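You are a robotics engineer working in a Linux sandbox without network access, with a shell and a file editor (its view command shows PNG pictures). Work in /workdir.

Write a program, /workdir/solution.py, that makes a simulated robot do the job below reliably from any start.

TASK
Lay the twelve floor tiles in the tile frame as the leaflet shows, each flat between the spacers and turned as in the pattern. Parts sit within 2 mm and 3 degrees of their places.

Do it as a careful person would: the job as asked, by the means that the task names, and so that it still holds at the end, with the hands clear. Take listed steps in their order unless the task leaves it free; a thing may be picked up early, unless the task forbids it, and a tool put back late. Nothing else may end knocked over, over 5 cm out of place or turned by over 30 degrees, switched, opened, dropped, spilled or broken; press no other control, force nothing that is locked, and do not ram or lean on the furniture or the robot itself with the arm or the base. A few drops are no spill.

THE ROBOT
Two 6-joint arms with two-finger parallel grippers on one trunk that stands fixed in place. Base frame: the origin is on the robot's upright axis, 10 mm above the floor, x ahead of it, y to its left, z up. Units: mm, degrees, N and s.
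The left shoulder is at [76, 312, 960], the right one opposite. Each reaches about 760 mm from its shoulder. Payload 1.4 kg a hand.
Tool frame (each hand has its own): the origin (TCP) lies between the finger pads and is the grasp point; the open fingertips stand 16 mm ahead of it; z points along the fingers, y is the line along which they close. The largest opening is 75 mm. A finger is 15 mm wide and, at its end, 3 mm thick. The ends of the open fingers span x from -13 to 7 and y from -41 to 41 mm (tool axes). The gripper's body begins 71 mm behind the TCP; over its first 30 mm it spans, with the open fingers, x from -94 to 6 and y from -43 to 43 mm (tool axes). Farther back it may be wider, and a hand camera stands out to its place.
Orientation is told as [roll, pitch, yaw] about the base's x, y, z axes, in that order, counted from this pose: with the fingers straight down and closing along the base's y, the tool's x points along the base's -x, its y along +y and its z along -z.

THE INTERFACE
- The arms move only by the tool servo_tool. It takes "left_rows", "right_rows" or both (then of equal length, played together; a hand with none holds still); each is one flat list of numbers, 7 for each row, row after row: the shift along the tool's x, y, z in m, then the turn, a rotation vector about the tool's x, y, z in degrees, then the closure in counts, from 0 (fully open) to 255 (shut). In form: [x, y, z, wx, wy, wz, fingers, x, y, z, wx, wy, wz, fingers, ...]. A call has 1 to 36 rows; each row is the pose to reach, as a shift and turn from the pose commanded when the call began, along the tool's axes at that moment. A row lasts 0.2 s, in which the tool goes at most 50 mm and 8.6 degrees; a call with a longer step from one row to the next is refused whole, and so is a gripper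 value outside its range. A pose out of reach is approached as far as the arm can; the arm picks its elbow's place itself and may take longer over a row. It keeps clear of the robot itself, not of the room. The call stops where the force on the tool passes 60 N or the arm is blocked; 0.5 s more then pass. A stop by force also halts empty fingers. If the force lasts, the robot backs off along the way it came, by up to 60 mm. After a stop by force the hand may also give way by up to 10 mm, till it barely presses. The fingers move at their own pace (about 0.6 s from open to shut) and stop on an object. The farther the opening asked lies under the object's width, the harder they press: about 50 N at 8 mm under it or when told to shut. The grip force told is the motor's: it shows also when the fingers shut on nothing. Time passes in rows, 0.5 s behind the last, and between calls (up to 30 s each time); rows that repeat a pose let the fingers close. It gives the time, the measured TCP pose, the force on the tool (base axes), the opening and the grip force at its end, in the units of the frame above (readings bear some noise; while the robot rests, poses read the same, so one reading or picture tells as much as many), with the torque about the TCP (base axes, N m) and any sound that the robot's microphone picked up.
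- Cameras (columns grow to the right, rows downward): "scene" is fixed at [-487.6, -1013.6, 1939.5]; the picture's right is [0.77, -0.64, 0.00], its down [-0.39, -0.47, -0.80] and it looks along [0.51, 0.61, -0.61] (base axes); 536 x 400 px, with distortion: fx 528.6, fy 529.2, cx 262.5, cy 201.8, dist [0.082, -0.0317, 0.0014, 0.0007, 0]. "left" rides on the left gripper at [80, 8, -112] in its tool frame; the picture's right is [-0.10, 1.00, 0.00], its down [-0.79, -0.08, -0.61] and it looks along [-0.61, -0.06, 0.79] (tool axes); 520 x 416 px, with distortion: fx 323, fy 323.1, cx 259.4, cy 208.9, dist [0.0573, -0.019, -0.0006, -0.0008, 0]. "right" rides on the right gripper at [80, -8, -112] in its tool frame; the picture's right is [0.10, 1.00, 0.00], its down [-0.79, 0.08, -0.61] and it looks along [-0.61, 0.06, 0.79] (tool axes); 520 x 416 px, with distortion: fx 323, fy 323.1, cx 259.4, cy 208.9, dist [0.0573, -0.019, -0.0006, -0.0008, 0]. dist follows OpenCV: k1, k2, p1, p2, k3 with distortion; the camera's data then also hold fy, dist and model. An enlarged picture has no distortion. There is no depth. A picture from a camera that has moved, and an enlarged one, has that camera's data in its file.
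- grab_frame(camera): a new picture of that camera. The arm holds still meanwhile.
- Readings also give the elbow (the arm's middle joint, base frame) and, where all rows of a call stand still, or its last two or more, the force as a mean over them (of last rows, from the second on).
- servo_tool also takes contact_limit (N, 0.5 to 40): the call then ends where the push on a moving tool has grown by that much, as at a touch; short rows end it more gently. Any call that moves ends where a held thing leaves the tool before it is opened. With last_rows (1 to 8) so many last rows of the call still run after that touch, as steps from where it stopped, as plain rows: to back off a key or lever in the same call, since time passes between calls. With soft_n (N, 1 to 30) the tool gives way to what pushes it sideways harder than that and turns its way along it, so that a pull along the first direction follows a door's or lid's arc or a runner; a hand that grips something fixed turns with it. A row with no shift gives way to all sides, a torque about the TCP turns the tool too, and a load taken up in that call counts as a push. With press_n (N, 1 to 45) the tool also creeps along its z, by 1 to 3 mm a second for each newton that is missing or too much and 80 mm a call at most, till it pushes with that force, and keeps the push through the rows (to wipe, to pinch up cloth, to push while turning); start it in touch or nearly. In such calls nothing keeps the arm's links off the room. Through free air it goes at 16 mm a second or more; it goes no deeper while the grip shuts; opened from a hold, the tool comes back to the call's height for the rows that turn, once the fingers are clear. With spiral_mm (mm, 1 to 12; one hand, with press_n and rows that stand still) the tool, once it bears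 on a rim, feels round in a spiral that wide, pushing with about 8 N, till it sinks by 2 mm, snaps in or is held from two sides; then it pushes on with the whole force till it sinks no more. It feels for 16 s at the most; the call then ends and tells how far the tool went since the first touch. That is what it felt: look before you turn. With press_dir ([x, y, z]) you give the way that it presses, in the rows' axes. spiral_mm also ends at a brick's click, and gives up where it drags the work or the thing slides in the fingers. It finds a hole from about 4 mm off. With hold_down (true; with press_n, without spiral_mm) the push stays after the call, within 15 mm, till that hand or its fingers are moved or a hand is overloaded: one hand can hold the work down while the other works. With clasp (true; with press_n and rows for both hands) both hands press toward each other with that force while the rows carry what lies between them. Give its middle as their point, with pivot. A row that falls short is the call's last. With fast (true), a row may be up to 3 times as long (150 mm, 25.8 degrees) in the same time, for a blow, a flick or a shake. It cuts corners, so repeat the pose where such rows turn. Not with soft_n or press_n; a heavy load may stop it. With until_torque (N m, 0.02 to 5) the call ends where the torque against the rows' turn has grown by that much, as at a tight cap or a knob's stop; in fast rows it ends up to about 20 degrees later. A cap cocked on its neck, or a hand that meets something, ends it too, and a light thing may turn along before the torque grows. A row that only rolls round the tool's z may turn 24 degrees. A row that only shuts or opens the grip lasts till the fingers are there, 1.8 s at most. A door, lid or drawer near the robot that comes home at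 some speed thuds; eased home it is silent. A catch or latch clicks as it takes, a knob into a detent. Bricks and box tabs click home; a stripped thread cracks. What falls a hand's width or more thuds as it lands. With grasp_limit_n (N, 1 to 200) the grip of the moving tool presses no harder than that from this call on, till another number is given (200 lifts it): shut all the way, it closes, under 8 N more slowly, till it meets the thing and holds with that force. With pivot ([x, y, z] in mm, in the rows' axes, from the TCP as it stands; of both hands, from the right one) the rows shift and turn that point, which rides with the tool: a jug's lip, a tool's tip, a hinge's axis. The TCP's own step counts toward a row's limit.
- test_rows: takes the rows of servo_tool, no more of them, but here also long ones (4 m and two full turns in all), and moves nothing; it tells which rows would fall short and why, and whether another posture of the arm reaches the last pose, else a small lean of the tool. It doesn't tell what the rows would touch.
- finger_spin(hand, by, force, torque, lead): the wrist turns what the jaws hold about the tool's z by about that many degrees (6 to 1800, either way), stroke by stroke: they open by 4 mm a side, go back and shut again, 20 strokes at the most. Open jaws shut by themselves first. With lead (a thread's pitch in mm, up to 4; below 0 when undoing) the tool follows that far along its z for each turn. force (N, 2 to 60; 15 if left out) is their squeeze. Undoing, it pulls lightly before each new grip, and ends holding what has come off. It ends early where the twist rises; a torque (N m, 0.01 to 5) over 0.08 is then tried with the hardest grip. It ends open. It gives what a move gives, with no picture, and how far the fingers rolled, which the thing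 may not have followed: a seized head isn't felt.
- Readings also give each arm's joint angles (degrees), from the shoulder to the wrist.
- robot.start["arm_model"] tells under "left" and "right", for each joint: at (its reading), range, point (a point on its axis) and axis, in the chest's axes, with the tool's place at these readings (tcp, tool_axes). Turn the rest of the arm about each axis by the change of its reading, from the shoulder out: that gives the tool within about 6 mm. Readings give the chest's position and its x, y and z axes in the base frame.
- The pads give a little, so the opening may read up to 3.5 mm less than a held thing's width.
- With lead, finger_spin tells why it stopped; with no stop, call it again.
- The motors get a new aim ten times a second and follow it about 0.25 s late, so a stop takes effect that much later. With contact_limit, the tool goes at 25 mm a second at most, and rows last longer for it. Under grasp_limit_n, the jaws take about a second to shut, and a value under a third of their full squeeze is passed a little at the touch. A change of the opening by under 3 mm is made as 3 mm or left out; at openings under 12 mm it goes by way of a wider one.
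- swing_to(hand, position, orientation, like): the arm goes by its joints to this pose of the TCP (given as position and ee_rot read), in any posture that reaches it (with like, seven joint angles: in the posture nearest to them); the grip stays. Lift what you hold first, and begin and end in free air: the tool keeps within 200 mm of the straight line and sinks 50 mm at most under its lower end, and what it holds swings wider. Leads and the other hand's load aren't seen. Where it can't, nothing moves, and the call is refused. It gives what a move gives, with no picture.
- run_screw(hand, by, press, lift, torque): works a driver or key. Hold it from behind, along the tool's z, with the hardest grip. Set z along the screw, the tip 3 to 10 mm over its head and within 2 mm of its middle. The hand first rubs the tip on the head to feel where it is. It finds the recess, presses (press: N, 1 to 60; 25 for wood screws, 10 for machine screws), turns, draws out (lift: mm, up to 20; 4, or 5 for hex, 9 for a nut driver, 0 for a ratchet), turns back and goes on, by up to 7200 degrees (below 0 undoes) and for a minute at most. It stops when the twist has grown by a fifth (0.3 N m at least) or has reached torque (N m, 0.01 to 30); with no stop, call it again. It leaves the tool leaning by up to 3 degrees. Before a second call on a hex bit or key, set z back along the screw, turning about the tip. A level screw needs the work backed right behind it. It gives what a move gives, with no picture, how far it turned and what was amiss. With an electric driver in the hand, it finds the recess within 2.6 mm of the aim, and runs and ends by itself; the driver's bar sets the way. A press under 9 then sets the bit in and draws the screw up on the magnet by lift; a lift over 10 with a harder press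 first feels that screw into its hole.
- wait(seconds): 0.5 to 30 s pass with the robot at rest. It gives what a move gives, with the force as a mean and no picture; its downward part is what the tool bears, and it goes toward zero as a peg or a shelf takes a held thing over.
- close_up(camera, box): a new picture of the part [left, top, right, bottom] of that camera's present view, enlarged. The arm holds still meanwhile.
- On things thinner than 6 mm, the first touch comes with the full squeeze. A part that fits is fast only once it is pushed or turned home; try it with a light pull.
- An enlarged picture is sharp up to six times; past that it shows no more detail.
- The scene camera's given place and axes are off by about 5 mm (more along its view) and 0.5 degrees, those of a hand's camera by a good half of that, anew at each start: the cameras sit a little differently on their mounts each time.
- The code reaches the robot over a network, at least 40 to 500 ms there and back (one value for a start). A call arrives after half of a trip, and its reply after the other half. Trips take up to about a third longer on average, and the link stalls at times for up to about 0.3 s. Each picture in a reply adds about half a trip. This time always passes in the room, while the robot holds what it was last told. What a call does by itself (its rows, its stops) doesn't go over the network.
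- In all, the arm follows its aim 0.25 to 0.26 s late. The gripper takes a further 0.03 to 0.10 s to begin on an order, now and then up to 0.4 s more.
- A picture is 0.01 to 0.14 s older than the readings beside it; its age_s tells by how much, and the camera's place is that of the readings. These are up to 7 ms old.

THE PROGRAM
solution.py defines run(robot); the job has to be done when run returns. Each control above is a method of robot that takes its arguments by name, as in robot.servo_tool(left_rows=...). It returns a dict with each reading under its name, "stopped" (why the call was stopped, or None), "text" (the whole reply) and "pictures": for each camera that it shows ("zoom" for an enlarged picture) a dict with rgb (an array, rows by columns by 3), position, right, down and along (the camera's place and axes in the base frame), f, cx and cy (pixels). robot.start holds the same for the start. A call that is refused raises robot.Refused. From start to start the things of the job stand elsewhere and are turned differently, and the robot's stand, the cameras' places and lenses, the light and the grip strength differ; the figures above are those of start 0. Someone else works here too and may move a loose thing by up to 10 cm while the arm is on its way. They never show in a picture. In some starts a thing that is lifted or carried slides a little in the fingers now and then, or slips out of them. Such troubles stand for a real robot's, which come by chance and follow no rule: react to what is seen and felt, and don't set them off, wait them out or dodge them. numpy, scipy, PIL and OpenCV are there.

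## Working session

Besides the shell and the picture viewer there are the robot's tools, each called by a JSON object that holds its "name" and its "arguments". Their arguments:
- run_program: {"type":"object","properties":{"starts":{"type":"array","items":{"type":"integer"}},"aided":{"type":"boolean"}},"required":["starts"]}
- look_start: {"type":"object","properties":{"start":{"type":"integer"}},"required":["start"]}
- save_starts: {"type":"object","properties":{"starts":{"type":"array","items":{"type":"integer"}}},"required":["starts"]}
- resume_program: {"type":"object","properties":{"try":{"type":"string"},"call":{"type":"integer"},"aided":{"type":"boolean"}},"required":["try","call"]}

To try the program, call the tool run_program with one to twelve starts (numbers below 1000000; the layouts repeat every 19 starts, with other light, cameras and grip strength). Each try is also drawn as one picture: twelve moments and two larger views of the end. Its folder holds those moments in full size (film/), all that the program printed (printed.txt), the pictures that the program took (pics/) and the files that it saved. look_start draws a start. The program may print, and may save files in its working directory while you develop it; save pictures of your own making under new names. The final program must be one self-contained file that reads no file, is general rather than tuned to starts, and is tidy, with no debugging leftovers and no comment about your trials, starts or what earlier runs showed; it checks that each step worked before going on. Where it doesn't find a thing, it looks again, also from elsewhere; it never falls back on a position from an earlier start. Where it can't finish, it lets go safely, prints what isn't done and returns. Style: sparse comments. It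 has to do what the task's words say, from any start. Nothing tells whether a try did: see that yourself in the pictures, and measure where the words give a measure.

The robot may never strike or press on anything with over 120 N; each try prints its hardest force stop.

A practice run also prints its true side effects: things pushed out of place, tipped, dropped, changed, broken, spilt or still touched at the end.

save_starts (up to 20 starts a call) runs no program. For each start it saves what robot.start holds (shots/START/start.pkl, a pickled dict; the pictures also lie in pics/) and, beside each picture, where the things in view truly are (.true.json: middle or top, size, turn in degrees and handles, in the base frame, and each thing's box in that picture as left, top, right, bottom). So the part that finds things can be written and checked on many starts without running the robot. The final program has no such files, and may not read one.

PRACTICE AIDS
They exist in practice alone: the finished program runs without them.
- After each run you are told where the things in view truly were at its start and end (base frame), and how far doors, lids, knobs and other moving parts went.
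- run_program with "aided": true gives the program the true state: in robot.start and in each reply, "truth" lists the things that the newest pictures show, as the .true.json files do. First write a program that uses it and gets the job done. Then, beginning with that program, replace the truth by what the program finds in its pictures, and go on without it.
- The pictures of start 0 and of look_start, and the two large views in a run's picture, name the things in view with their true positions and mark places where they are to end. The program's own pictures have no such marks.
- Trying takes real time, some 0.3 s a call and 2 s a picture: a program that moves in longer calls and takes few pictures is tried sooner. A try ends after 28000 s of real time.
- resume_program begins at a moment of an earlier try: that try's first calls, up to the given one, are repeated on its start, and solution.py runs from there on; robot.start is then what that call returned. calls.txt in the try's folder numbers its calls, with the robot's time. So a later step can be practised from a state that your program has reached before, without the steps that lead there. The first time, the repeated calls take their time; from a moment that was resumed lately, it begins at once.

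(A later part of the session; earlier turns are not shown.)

```bash
cd /workdir; ls; wc -l src/*.py dev/*.py; cat build.py; cat dev/trace.py
```

```text
an1.py
build.py
c1.py
c2.py
c3.py
c4.py
calib.py
cb.py
cc.py
chk.py
d1.py
d10.py
d11.py
d12.py
d13.py
d14.py
d15.py
d16.py
d2.py
d3.py
d4.py
d5.py
d6.py
d7.py
d8.py
d9.py
dev
e1.py
ed.py
endv.py
explib.py
f.sh
f1.py
h1.py
ins.sh
k1.py
keep
kin.py
kin0.py
lf.py
lib.py
m.py
mont.py
mv.py
mv2.py
mv3.py
mv4.py
ov.py
pics
pt.py
pv.py
reach.py
runs
shots
solution.py
solution_v1.py
src
src_bak1
src_bak2
src_bak3
src_bak4
src_bak5
ss.py
st.py
start0
sv.py
t1.py
t2.py
t3.py
tr.sh
trace.txt
u1.py
u2.py
u3.py
u4.py
v
  120 src/a_geom.py
  219 src/b_arm.py
  174 src/c_shapes.py
  341 src/d_vision.py
  140 src/e_bench.py
  109 src/f_plan.py
  437 src/g_job.py
   12 src/t_kin.py
   10 dev/band.py
   52 dev/collect.py
    8 dev/common.py
   14 dev/fault.py
   24 dev/mess.py
   17 dev/prec.py
   10 dev/ripple.py
   15 dev/selfc.py
   35 dev/step.py
   14 dev/survey.py
   11 dev/toss.py
  101 dev/trace.py
 1863 total
import sys,glob
# usage: build.py [parts-letters] [dev files...]
letters=sys.argv[1] if len(sys.argv)>1 else 'abcdefgh'
parts=[f for f in sorted(glob.glob('src/[a-h]_*.py')) if f[4] in letters]+sys.argv[2:]
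text='\n\n\n'.join(open(f).read().strip('\n') for f in parts)+'\n'
open('solution.py','w').write(text)
print(parts,len(text.splitlines()),'lines')
import pickle, time, traceback, functools
np.set_printoptions(precision=2,suppress=True,linewidth=220,floatmode='fixed')
OUT=open('trace.txt','w'); VIEWS=[]; N={'calls':0}; JOB=[]; DEPTH=[0]
def say(*a):
    print(f"[{N['calls']:4d}]"+' '*DEPTH[0],*a,file=OUT,flush=True)
class Counted:
    def __init__(s,r):
        s.r=r; s.start=r.start; s.Refused=r.Refused
        if not {'left','right'}<=set(r.start.get('pictures') or ()):
            a,b=r.grab_frame(camera='left'),r.grab_frame(camera='right')
            s.start=dict(r.wait(seconds=0.5),pictures={**a['pictures'],**b['pictures']})
    def __getattr__(s,n):
        def f(**k):
            N['calls']+=1; assert N['calls']<1800; d=getattr(s.r,n)(**k); N['last']=d
            if d.get('stopped') or 'as far as' in d['text'] or 'sound' in d['text']: say('REPLY',n,d.get('stopped'),[l for l in d['text'].split('\n') if not l.startswith(('left_','right_','chest','time_s'))])
            return d
        return f
def show(x):
    if isinstance(x,np.ndarray) and x.shape==(4,4): return f"<{x[:3,3]} y{yaw_of(x):.1f} t{tilt_of(x):.1f}>"
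    if isinstance(x,Arm): return x.name[0].upper()
    if isinstance(x,Tile): return f"{x.colour}{'' if not x.lie else x.lie}{show(x.pose)} {x.match:.2f}"
    if isinstance(x,Cell): return f"cell{x.column}{x.row}"
    if isinstance(x,View): return f"v{x.n}"
    if isinstance(x,(list,tuple)): return '('+', '.join(map(show,x))+')'
    if isinstance(x,float): return f'{x:.2f}'
    if isinstance(x,(Job,Bench)): return ''
    return str(x)
def wrapf(owner,name,before=True,after=None):
    f=owner[name] if isinstance(owner,dict) else getattr(owner,name)
    def g(*a,**k):
        if before: say(name,*map(show,a))
        DEPTH[0]+=1; c=N['calls']
        try: r=f(*a,**k)
        except Setback as e:
            if name=='step': say('!!',e)
            raise
        finally: DEPTH[0]-=1
        if after: say(' ->',name,after(r,a,k,N['calls']-c))
        return r
    if isinstance(owner,dict): owner[name]=g
    else: setattr(owner,name,g)
_look=Arm.look; _snap=Arm.snap
def snap(s,box):
    p=_snap(s,box); N['pic']=p; N['snaps']=N.get('snaps',0)+1; return p
_enlarge=Arm.enlarge
def enlarge(s,w,T):
    v=record(s,_enlarge(s,w,T)); VIEWS[-1].update(wide=w.n,at=T); return v
def look(s): return record(s,_look(s))
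def record(s,v):
    v.n=N['calls']; j=JOB[0]; p=dict(N['pic']); p.pop('rgb')
    VIEWS.append(dict(n=v.n,tag=N.get('tag'),idx=N['snaps']-1,arm=s.name,pic=p,tool=v.tool,camera=s.camera,width=s.width,gain=np.median(s.gains,axis=0),q=s.q,frame=j.bench.frame,
      laid=[c.laid for c in j.bench.cells],held=j.held and (j.held.colour,j.held.pose),loose=[(t.colour,t.pose,0,t.lie) for t in j.bench.loose])); return v
Arm.look=look; Arm.enlarge=enlarge; Arm.snap=snap
G=globals()
def rel(T): return gap(T,np.eye(4))
for n in ('set_down','find_frame','fill','roll','drag','examine'):
    if hasattr(Job,n): wrapf(Job,n)
wrapf(Job,'pick',True,lambda r,a,k,c:f"{r} w={a[2][0].width} f={a[2][0].reply[a[2][0].name+'_gripper_force']} calls={c}")
wrapf(Job,'step',False)
wrapf(Job,'insert',False,lambda r,a,k,c:f"{r} calls={c}")
wrapf(Bench,'seated',False,lambda r,a,k,c:f"{show(a[3])} {r is not None and gap(r,a[3].pose)}")
wrapf(Job,'sight_cell',False,lambda r,a,k,c:f"off {rel(inv(r)@a[1].tool@a[0].held.pose)} tips {apply(inv(a[0].held.pose),FINGERTIPS)[:,2].min():.1f}")
wrapf(Job,'catch_frame',False,lambda r,a,k,c:show(r))
wrapf(Bench,'sight_tiles',False,lambda r,a,k,c:f"{len(r)} found, {len(a[0].loose)} loose")
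wrapf(Arm,'settle',False,lambda r,a,k,c:f"calls={c} {a[0].misfit(a[1],a[2],a[3] if len(a)>3 else np.eye(4),a[4] if len(a)>4 else 0)[0]:.2f}")
_sink=Arm.sink
def sink(s,d):
    b=s.tool; _sink(s,d); d>0 and say('sink',round(d,1),gap(s.tool,b)[:3])
Arm.sink=sink
wrapf(G,'fit_camera',False,lambda r,a,k,c:f"{r[0][:3,3]-a[1][:3,3]} {r[1]:.2f}")
for n in ('plan','plan_roll','plan_drag','identify'): wrapf(G,n,False,lambda r,a,k,c:show(r))
wrapf(Job,'hover',False,lambda r,a,k,c:show(r))
_learn=Bench.learn; OBS=[]
def learn(s,arm,seen,afresh=False):
    OBS.append((N['calls'],arm.name,arm.q,inv(arm.tool)@seen,afresh))
    if s.frame is not None:
        e=gap(s.frame@inv(seen)@arm.tool,arm.tool)
        if afresh or norm(e[:3])>2.5 or norm(e[3:])>1: say('learn',arm.name,afresh,e)
    _learn(s,arm,seen,afresh)
Bench.learn=learn
MOVES=[]; _finish=Arm.finish
import sys
def finish(s,path,goal,way):
    q0,lead,j=s.q,np.array([s.lead(goal,np.full(6,w)) for w in (-1,1)]),JOB[0]
    f=sys._getframe(1); names=[]
    while f and len(names)<6: names.append(f.f_code.co_name); f=f.f_back
    _finish(s,path,goal,way)
    MOVES.append(dict(n=N['calls'],arm=s.name,who=names,q0=q0,goal=goal,way=way,lead=lead,last=path[-1],rows=len(path),q=s.q,hold=s.holding,force=s.reply[s.name+'_force'],
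      h=None if j.held is None or not s.holding else (inv(j.bench.frame)@s.tool@j.held.pose)[2,3]-10))
Arm.finish=finish
_init=Job.__init__
def init(s,robot): JOB.append(s); _init(s,robot)
Job.__init__=init
_run=run
def run(robot):
    t=time.time()
    try: _run(Counted(robot))
    except Exception: say(traceback.format_exc()); print(traceback.format_exc()[-600:])
    finally:
        say('state',JOB[0].bench.state,'spot',JOB[0].spot,'real',round(time.time()-t),'cpu',round(time.process_time()))
        pickle.dump(dict(views=VIEWS,obs=OBS,moves=MOVES),open('log.pkl','wb'))
```

```bash
cd /workdir; cat src/a_geom.py src/b_arm.py
```

```text
"""Lays twelve floor tiles in their frame, row by row, guided by the hand cameras."""
import contextlib
import itertools

import cv2
import numpy as np
from numpy.linalg import inv, norm
from scipy.ndimage import gaussian_filter1d
from scipy.spatial.transform import Rotation

RAD = np.pi / 180
FACE_UP, FACE_DOWN, ON_EDGE = range(3)


# ---------------------------------------------------------------- poses

def rx(a):
    c, s = np.cos(a * RAD), np.sin(a * RAD)
    return np.array([[1, 0, 0], [0, c, -s], [0, s, c]])


def ry(a):
    c, s = np.cos(a * RAD), np.sin(a * RAD)
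    return np.array([[c, 0, s], [0, 1, 0], [-s, 0, c]])


def rz(a):
    c, s = np.cos(a * RAD), np.sin(a * RAD)
    return np.array([[c, -s, 0], [s, c, 0], [0, 0, 1]])


def pose(p=(0, 0, 0), rot=np.eye(3)):
    T = np.eye(4)
    T[:3, :3], T[:3, 3] = rot, p
    return T


def rotvec(rot):
    return Rotation.from_matrix(rot).as_rotvec(degrees=True)


def turn(v):
    return Rotation.from_rotvec(v, degrees=True).as_matrix()


def moved(T, v):
    """T shifted by v[:3] and turned about its own origin by v[3:], both in outer axes."""
    return pose(T[:3, 3] + v[:3], turn(v[3:]) @ T[:3, :3])


def gap(A, B):
    """The step v with moved(B, v) == A."""
    return np.r_[A[:3, 3] - B[:3, 3], rotvec(A[:3, :3] @ B[:3, :3].T)]


def apart(A, B):
    return norm(A[:2, 3] - B[:2, 3])


def raised(T, dz):
    return pose(T[:3, 3] + (0, 0, dz), T[:3, :3])


def apply(T, points):
    return np.asarray(points, float) @ T[:3, :3].T + T[:3, 3]


def yaw_of(T):
    return np.arctan2(T[1, 0] - T[0, 1], T[0, 0] + T[1, 1]) / RAD


def tilt_of(T):
    return np.arccos(np.clip(T[2, 2], -1, 1)) / RAD


def wrap(a, period=360):
    return (a + period / 2) % period - period / 2


# ---------------------------------------------------------------- the arms

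DOWN = np.diag([-1.0, 1, -1])
SIDES = {"left": 1, "right": -1}
UPPER, FORE, FORE_BEND, WRIST = 264.0, 252.24, 13.76, 74.0
WRIST_TO_TCP = np.array([44.0, 0, 166.3])


def facing(yaw, lean=0.0):
    return rz(yaw) @ ry(-lean) @ DOWN


def forward(side, q):
    lean = 180 - q[1] - q[2] - q[3]
    angles = np.array([q[1], q[1] + q[2] - FORE_BEND, 180 - lean]) * RAD
    links = np.array([UPPER, FORE, WRIST])
    rot = rz(q[0]) @ ry(-lean) @ rx(q[4]) @ rz(q[5]) @ DOWN
    wrist = rz(q[0]) @ (20 + links @ np.sin(angles), 0, links @ np.cos(angles))
    return pose(wrist + (60, 300 * side, 960) + rot @ WRIST_TO_TCP, rot)


def joints(side, T, reach=UPPER + FORE):
    """Joint angles for a tool pose; a wrist beyond reach is drawn in at its own height."""
    w = T[:3, 3] - T[:3, :3] @ WRIST_TO_TCP - (60, 300 * side, 960)
    az = np.arctan2(w[1], w[0]) / RAD
    rot = rz(-az) @ T[:3, :3] @ DOWN
    lean = np.arctan2(-rot[0, 2], rot[2, 2]) / RAD
    r = np.hypot(w[0], w[1]) - 20 - WRIST * np.sin(lean * RAD)
    z = w[2] + WRIST * np.cos(lean * RAD)
    r = min(r, np.sqrt(max(reach ** 2 - z * z, 0)))
    bend = np.arccos(np.clip((r * r + z * z - UPPER ** 2 - FORE ** 2) / (2 * UPPER * FORE), -1, 1))
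    shoulder = (np.arctan2(r, z) - np.arctan2(FORE * np.sin(bend), UPPER + FORE * np.cos(bend))) / RAD
    elbow = bend / RAD + FORE_BEND
    return np.array([az, shoulder, elbow, 180 - lean - shoulder - elbow,
                     np.arcsin(-rot[1, 2]) / RAD, np.arctan2(rot[1, 0], rot[1, 1]) / RAD])


def jacobian(side, q, point=np.eye(4)):
    T = forward(side, q) @ point
    return np.array([gap(forward(side, q + d) @ point, T) for d in np.eye(6) * 0.01]).T * 100

LOWEST = np.array([-100.0, -35, 38, -88, -88, -118])
HIGHEST = np.array([100.0, 95, 160, 88, 88, 118])
REACH = 504.0
DEAD_BAND = np.array([[-0.5, -1.1, -1.2, -0.5, -0.75, -0.6], [0.45, 0.85, 0.55, 0.7, 0.7, 0.65]])
BAND_UNDER_LOAD = np.array([[0, -1.2, 0, -1.4, 0.7, 0], [0, 0.5, 0, -0.3, 0.5, 0]])
STICK = np.array([0.25, 0.25, 0.35, 0.4, 0.35, 0.4])
SCATTER = np.array([0.05, 0.08, 0.16, 0.09, 0.06, 0.08])
JOINT_SETS = [list(c) for n in range(1, 7) for c in itertools.combinations(range(6), n)]
FULL_OPENING = 75.0
HAND_CORNERS = [(100, 0, -112)] + [(x, y, -85) for x in (-94, 6) for y in (-60, 60)]
BODY_FRONT, BODY_TOP = 180, 930


class Setback(Exception):
    """A step went wrong; the work goes on after a fresh look."""


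class FrameLost(Setback):
    """The frame has to be sought anew."""


class Arm:
    """Drives one arm joint by joint, leading each joint by its dead band."""

    def __init__(self, robot, name):
        self.robot, self.name, self.side = robot, name, SIDES[name]
        self.offsets, self.flange = np.zeros(6), np.eye(4)
        self.gains, self.parked, self.calibrated = [], False, False
        self.trim = np.zeros((2, 6))
        self.closure, self.floor = 0, 0
        self.take(robot.start)
        self.aim = self.q
        self.mount = inv(self.reading) @ camera_pose(robot.start["pictures"][name])
        self.camera = self.mount
        self.synchronise()

    def take(self, reply):
        self.reply = reply
        rot = Rotation.from_euler("xyz", reply[self.name + "_ee_rot"], degrees=True).as_matrix()
        self.reading = pose(reply[self.name + "_position"], rot @ DOWN)
        self.q = joints(self.side, self.reading)
        self.width = reply[self.name + "_width"]

    @property
    def tool(self):
        return forward(self.side, self.q + self.offsets) @ self.flange

    @property
    def holding(self):
        return self.closure == 255 and 2 * HALF - 6 < self.width < 2 * HALF + 3

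    def solve(self, T):
        return joints(self.side, T @ inv(self.flange)) - self.offsets

    def margin(self, T):
        """Degrees to the nearest joint limit; 4 mm to the robot's body or 1 mm over the work count as one."""
        q, (x, _, z) = self.solve(T), apply(T, HAND_CORNERS).T
        return min(*(q - LOWEST), *(HIGHEST - q), *np.maximum(x - BODY_FRONT, z - BODY_TOP) / 4, *(z - self.floor))

    def synchronise(self):
        """Makes the commanded pose known, by commanding the pose that is read."""
        self.aim = self.q
        try:
            self.take(self.robot.swing_to(
                hand=self.name, position=list(self.reply[self.name + "_position"]),
                orientation=list(self.reply[self.name + "_ee_rot"]),
                like=list(self.reply[self.name + "_joint angles"])))
        except self.robot.Refused:
            pass

    def play(self, path):
        """Commands a path of joint angles, with rows put in where a step is too long."""
        path = list(path)
        while path:
            base, rows = inv(forward(self.side, self.aim)), []
            while path and len(rows) < 7 * 22:
                step = gap(forward(self.side, path[0]), forward(self.side, self.aim))
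                parts = np.ceil(max(norm(step[:3]) / 42, norm(step[3:]) / 7.8))
                self.aim = path.pop(0) if parts <= 1 else self.aim + (path[0] - self.aim) / parts
                row = base @ forward(self.side, self.aim)
                rows += [*(row[:3, 3] / 1000), *rotvec(row[:3, :3]), self.closure]
            try:
                self.take(self.robot.servo_tool(**{self.name + "_rows": [float(v) for v in rows]}))
                trouble = self.reply["stopped"] or abs(self.aim - self.q).max() > 8 and "the pose was not reached"
            except self.robot.Refused as refusal:
                trouble = refusal
            if trouble or "as far as the arm can" in self.reply["text"]:
                self.synchronise()
            if trouble:
                raise Setback(f"{self.name} arm: {trouble}")

    def lead(self, q, way=np.zeros(6)):
        """How far the command must lie beyond q for each joint to turn that way, or to rest."""
        load = np.sin(RAD * np.array([0, q[1], 0, 180 - q[1:4].sum(), q[4], 0]))
        band = DEAD_BAND + BAND_UNDER_LOAD * load + self.trim
        return np.select([way < 0, way > 0], band, band.mean(0))

    def finish(self, path, goal, way):
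        """Plays the path, lets the joints rest in mid band, and learns from those that were led."""
        self.play(path + [goal + self.lead(goal)])
        for j in np.flatnonzero(way):
            self.trim[int(way[j] > 0), j] += 0.4 * np.clip(goal[j] - self.q[j], -0.5, 0.5)
        self.trim = np.clip(self.trim, -1.2, 1.2)

    def go(self, *stations, pace=25):
        """Straight runs of the TCP through the stations; the wrist turns by way of its joints."""
        line, self.parked = [self.q], False
        for T in stations:
            here, goal = line[-1], self.solve(T)
            A, B = forward(self.side, here), forward(self.side, goal)
            step = gap(B, A)
            n = int(max(norm(step[:3]) / pace, norm(step[3:]) / 5, norm((goal - here)[[0, 5]], 1) / 5)) + 2
            for s in np.arange(1, n + 1) / n:
                s -= 0.08 * np.sin(2 * np.pi * s)
                between = pose(A[:3, 3] + s * step[:3], forward(self.side, here + s * (goal - here))[:3, :3])
                line.append(np.clip(joints(self.side, between, REACH), LOWEST, HIGHEST))
        steps = np.diff(line, axis=0)
        way, path = np.zeros(6), []
        for q, step in zip(line[1:], steps):
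            way = np.where(abs(step) > 0.02, np.sign(step), way)
            if not path:
                path.append(self.q + 0.8 * self.lead(q, way) + 0.2 * self.lead(q))
            path.append(q + self.lead(q, way))
        self.finish(path + path[-1:] * 3, line[-1], way * (steps[-4:].sum(0) * way > 0.5))

    def shift(self, change):
        """Turns the joints by small angles; a step too small to break free takes a run-up."""
        way, goal = np.sign(change), self.q + change
        back = -way * (abs(change) < STICK)
        start = self.q + back * STICK
        path = [start + self.lead(goal, back)] * 2 if back.any() else []
        path += [start + s * (goal - start) + self.lead(goal, way) for s in (0, 0.5, 1, 1, 1, 1)]
        self.finish(path, goal, way)

    def misfit(self, target, limits, point, slide=0):
        """The error of a point of the tool and its Jacobian, both in units of the limits.

        With slide, the sideways error counts where the shoulder alone would lower the point to
        that many mm below the target.
        """
        J = jacobian(self.side, self.q + self.offsets, self.flange @ point)
        error, weigh = gap(target, self.tool @ point), np.eye(6)
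        if slide:
            weigh[:2, 2] = -J[:2, 1] / J[2, 1]
            error[:2] -= weigh[:2, 2] * slide
        error = weigh @ error / limits
        worst = max(norm(error[:2]), abs(error[2]), norm(error[3:5]), abs(error[5]))
        return worst, error, weigh @ J / np.c_[limits]

    def settle(self, target, limits, point=np.eye(4), slide=0, tries=10):
        """Corrects again and again, each time by those joints that promise the least error."""
        for attempt in range(tries):
            worst, error, J = self.misfit(target, limits, point, slide)
            if worst < 1 + 0.03 * attempt:
                return True
            options = []
            for chosen in JOINT_SETS:
                change = np.zeros(6)
                change[chosen] = np.linalg.lstsq(J[:, chosen], error, rcond=None)[0]
                left = norm(error - J @ change) ** 2 + norm(J[:, chosen] * SCATTER[chosen]) ** 2
                options.append((left, tuple(change)))
            self.shift(np.clip(min(options)[1], -3, 3))
        return self.misfit(target, limits, point, slide)[0] < 2.5

    def sink(self, depth):
        """Lowers (or lifts) the tool by the shoulder alone, which keeps it on a known arc."""
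        rate = jacobian(self.side, self.q + self.offsets)[2, 1]
        goal = self.q - np.eye(6)[1] * depth / rate
        lead = self.lead(goal, np.sign(goal - self.q))
        path = [self.q + s * (goal - self.q) + lead for s in (0, 0.25, 0.5, 0.75, 1, 1, 1)]
        self.finish(path, goal, np.zeros(6))

    def grip(self, opening):
        self.closure = int(round(np.clip(3.4 * (FULL_OPENING - opening), 0, 255)))
        self.play([self.q + self.lead(self.q)] * 5)

    def snap(self, box):
        try:
            return self.robot.close_up(camera=self.name, box=[float(v) for v in box])["pictures"]["zoom"]
        except self.robot.Refused as refusal:
            raise Setback(f"{self.name} camera: {refusal}") from refusal

    def look(self):
        picture = self.snap(WIDE)
        self.gains.append(white_balance(picture))
        return View(picture, self.tool, self.camera, self.width, np.median(self.gains, axis=0))

    def enlarge(self, view, T, lie=FACE_UP):
        """A closer view of the tile at T in the present wide view."""
        pixels = view.project(apply(T, TILE_CORNERS[lie]))[0]
        size = np.array(WIDE[2:])
        half = size * min(((np.ptp(pixels, axis=0) + 24) / size).max() * 0.58, 0.5)
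        middle = np.clip((pixels.min(0) + pixels.max(0)) / 2, half, size - half)
        picture = self.snap(np.clip(np.r_[middle - half, middle + half], 0, np.r_[size, size]))
        return View(picture, view.tool, self.camera, self.width, np.median(self.gains, axis=0))

    def measure(self, view, colour, T, blockers, lie):
        """Fits a tile in the wide view, and then more finely in a closer one."""
        tile = fit_tile(view, colour, T, blockers, CLOSE_EDGES, lie)
        if not tile.sure and lie == FACE_UP:
            tile = next((t for t in find_tiles(view, T, 24) if t.colour == colour), tile)
        finer = fit_tile(self.enlarge(view, tile.pose, lie), colour, tile.pose, blockers, CLOSE_EDGES, lie)
        return finer if finer.match > tile.match - 0.15 * (lie == FACE_UP) else tile

    def bearing(self, point):
        return np.arctan2(point[1] - 300 * self.side, point[0] - 60) / RAD

    def viewpoint(self, point, distance, swing):
        """A pose within reach that shows the point clear of the fingers, or None."""
        for lean in (0, 10, 20, 30, 40):
            rot = facing(self.bearing(point) + swing, lean)
            T = pose(point - rot @ (distance * ry(-24)[:, 2] + self.camera[:3, 3]), rot)
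            if self.margin(T) > 3 and T[0, 3] > 200 and T[2, 3] > point[2] + 70:
                return T


def camera_pose(picture):
    u, _, v = np.linalg.svd(np.array([picture["right"], picture["down"], picture["along"]]).T)
    return pose(picture["position"], u @ v)
```

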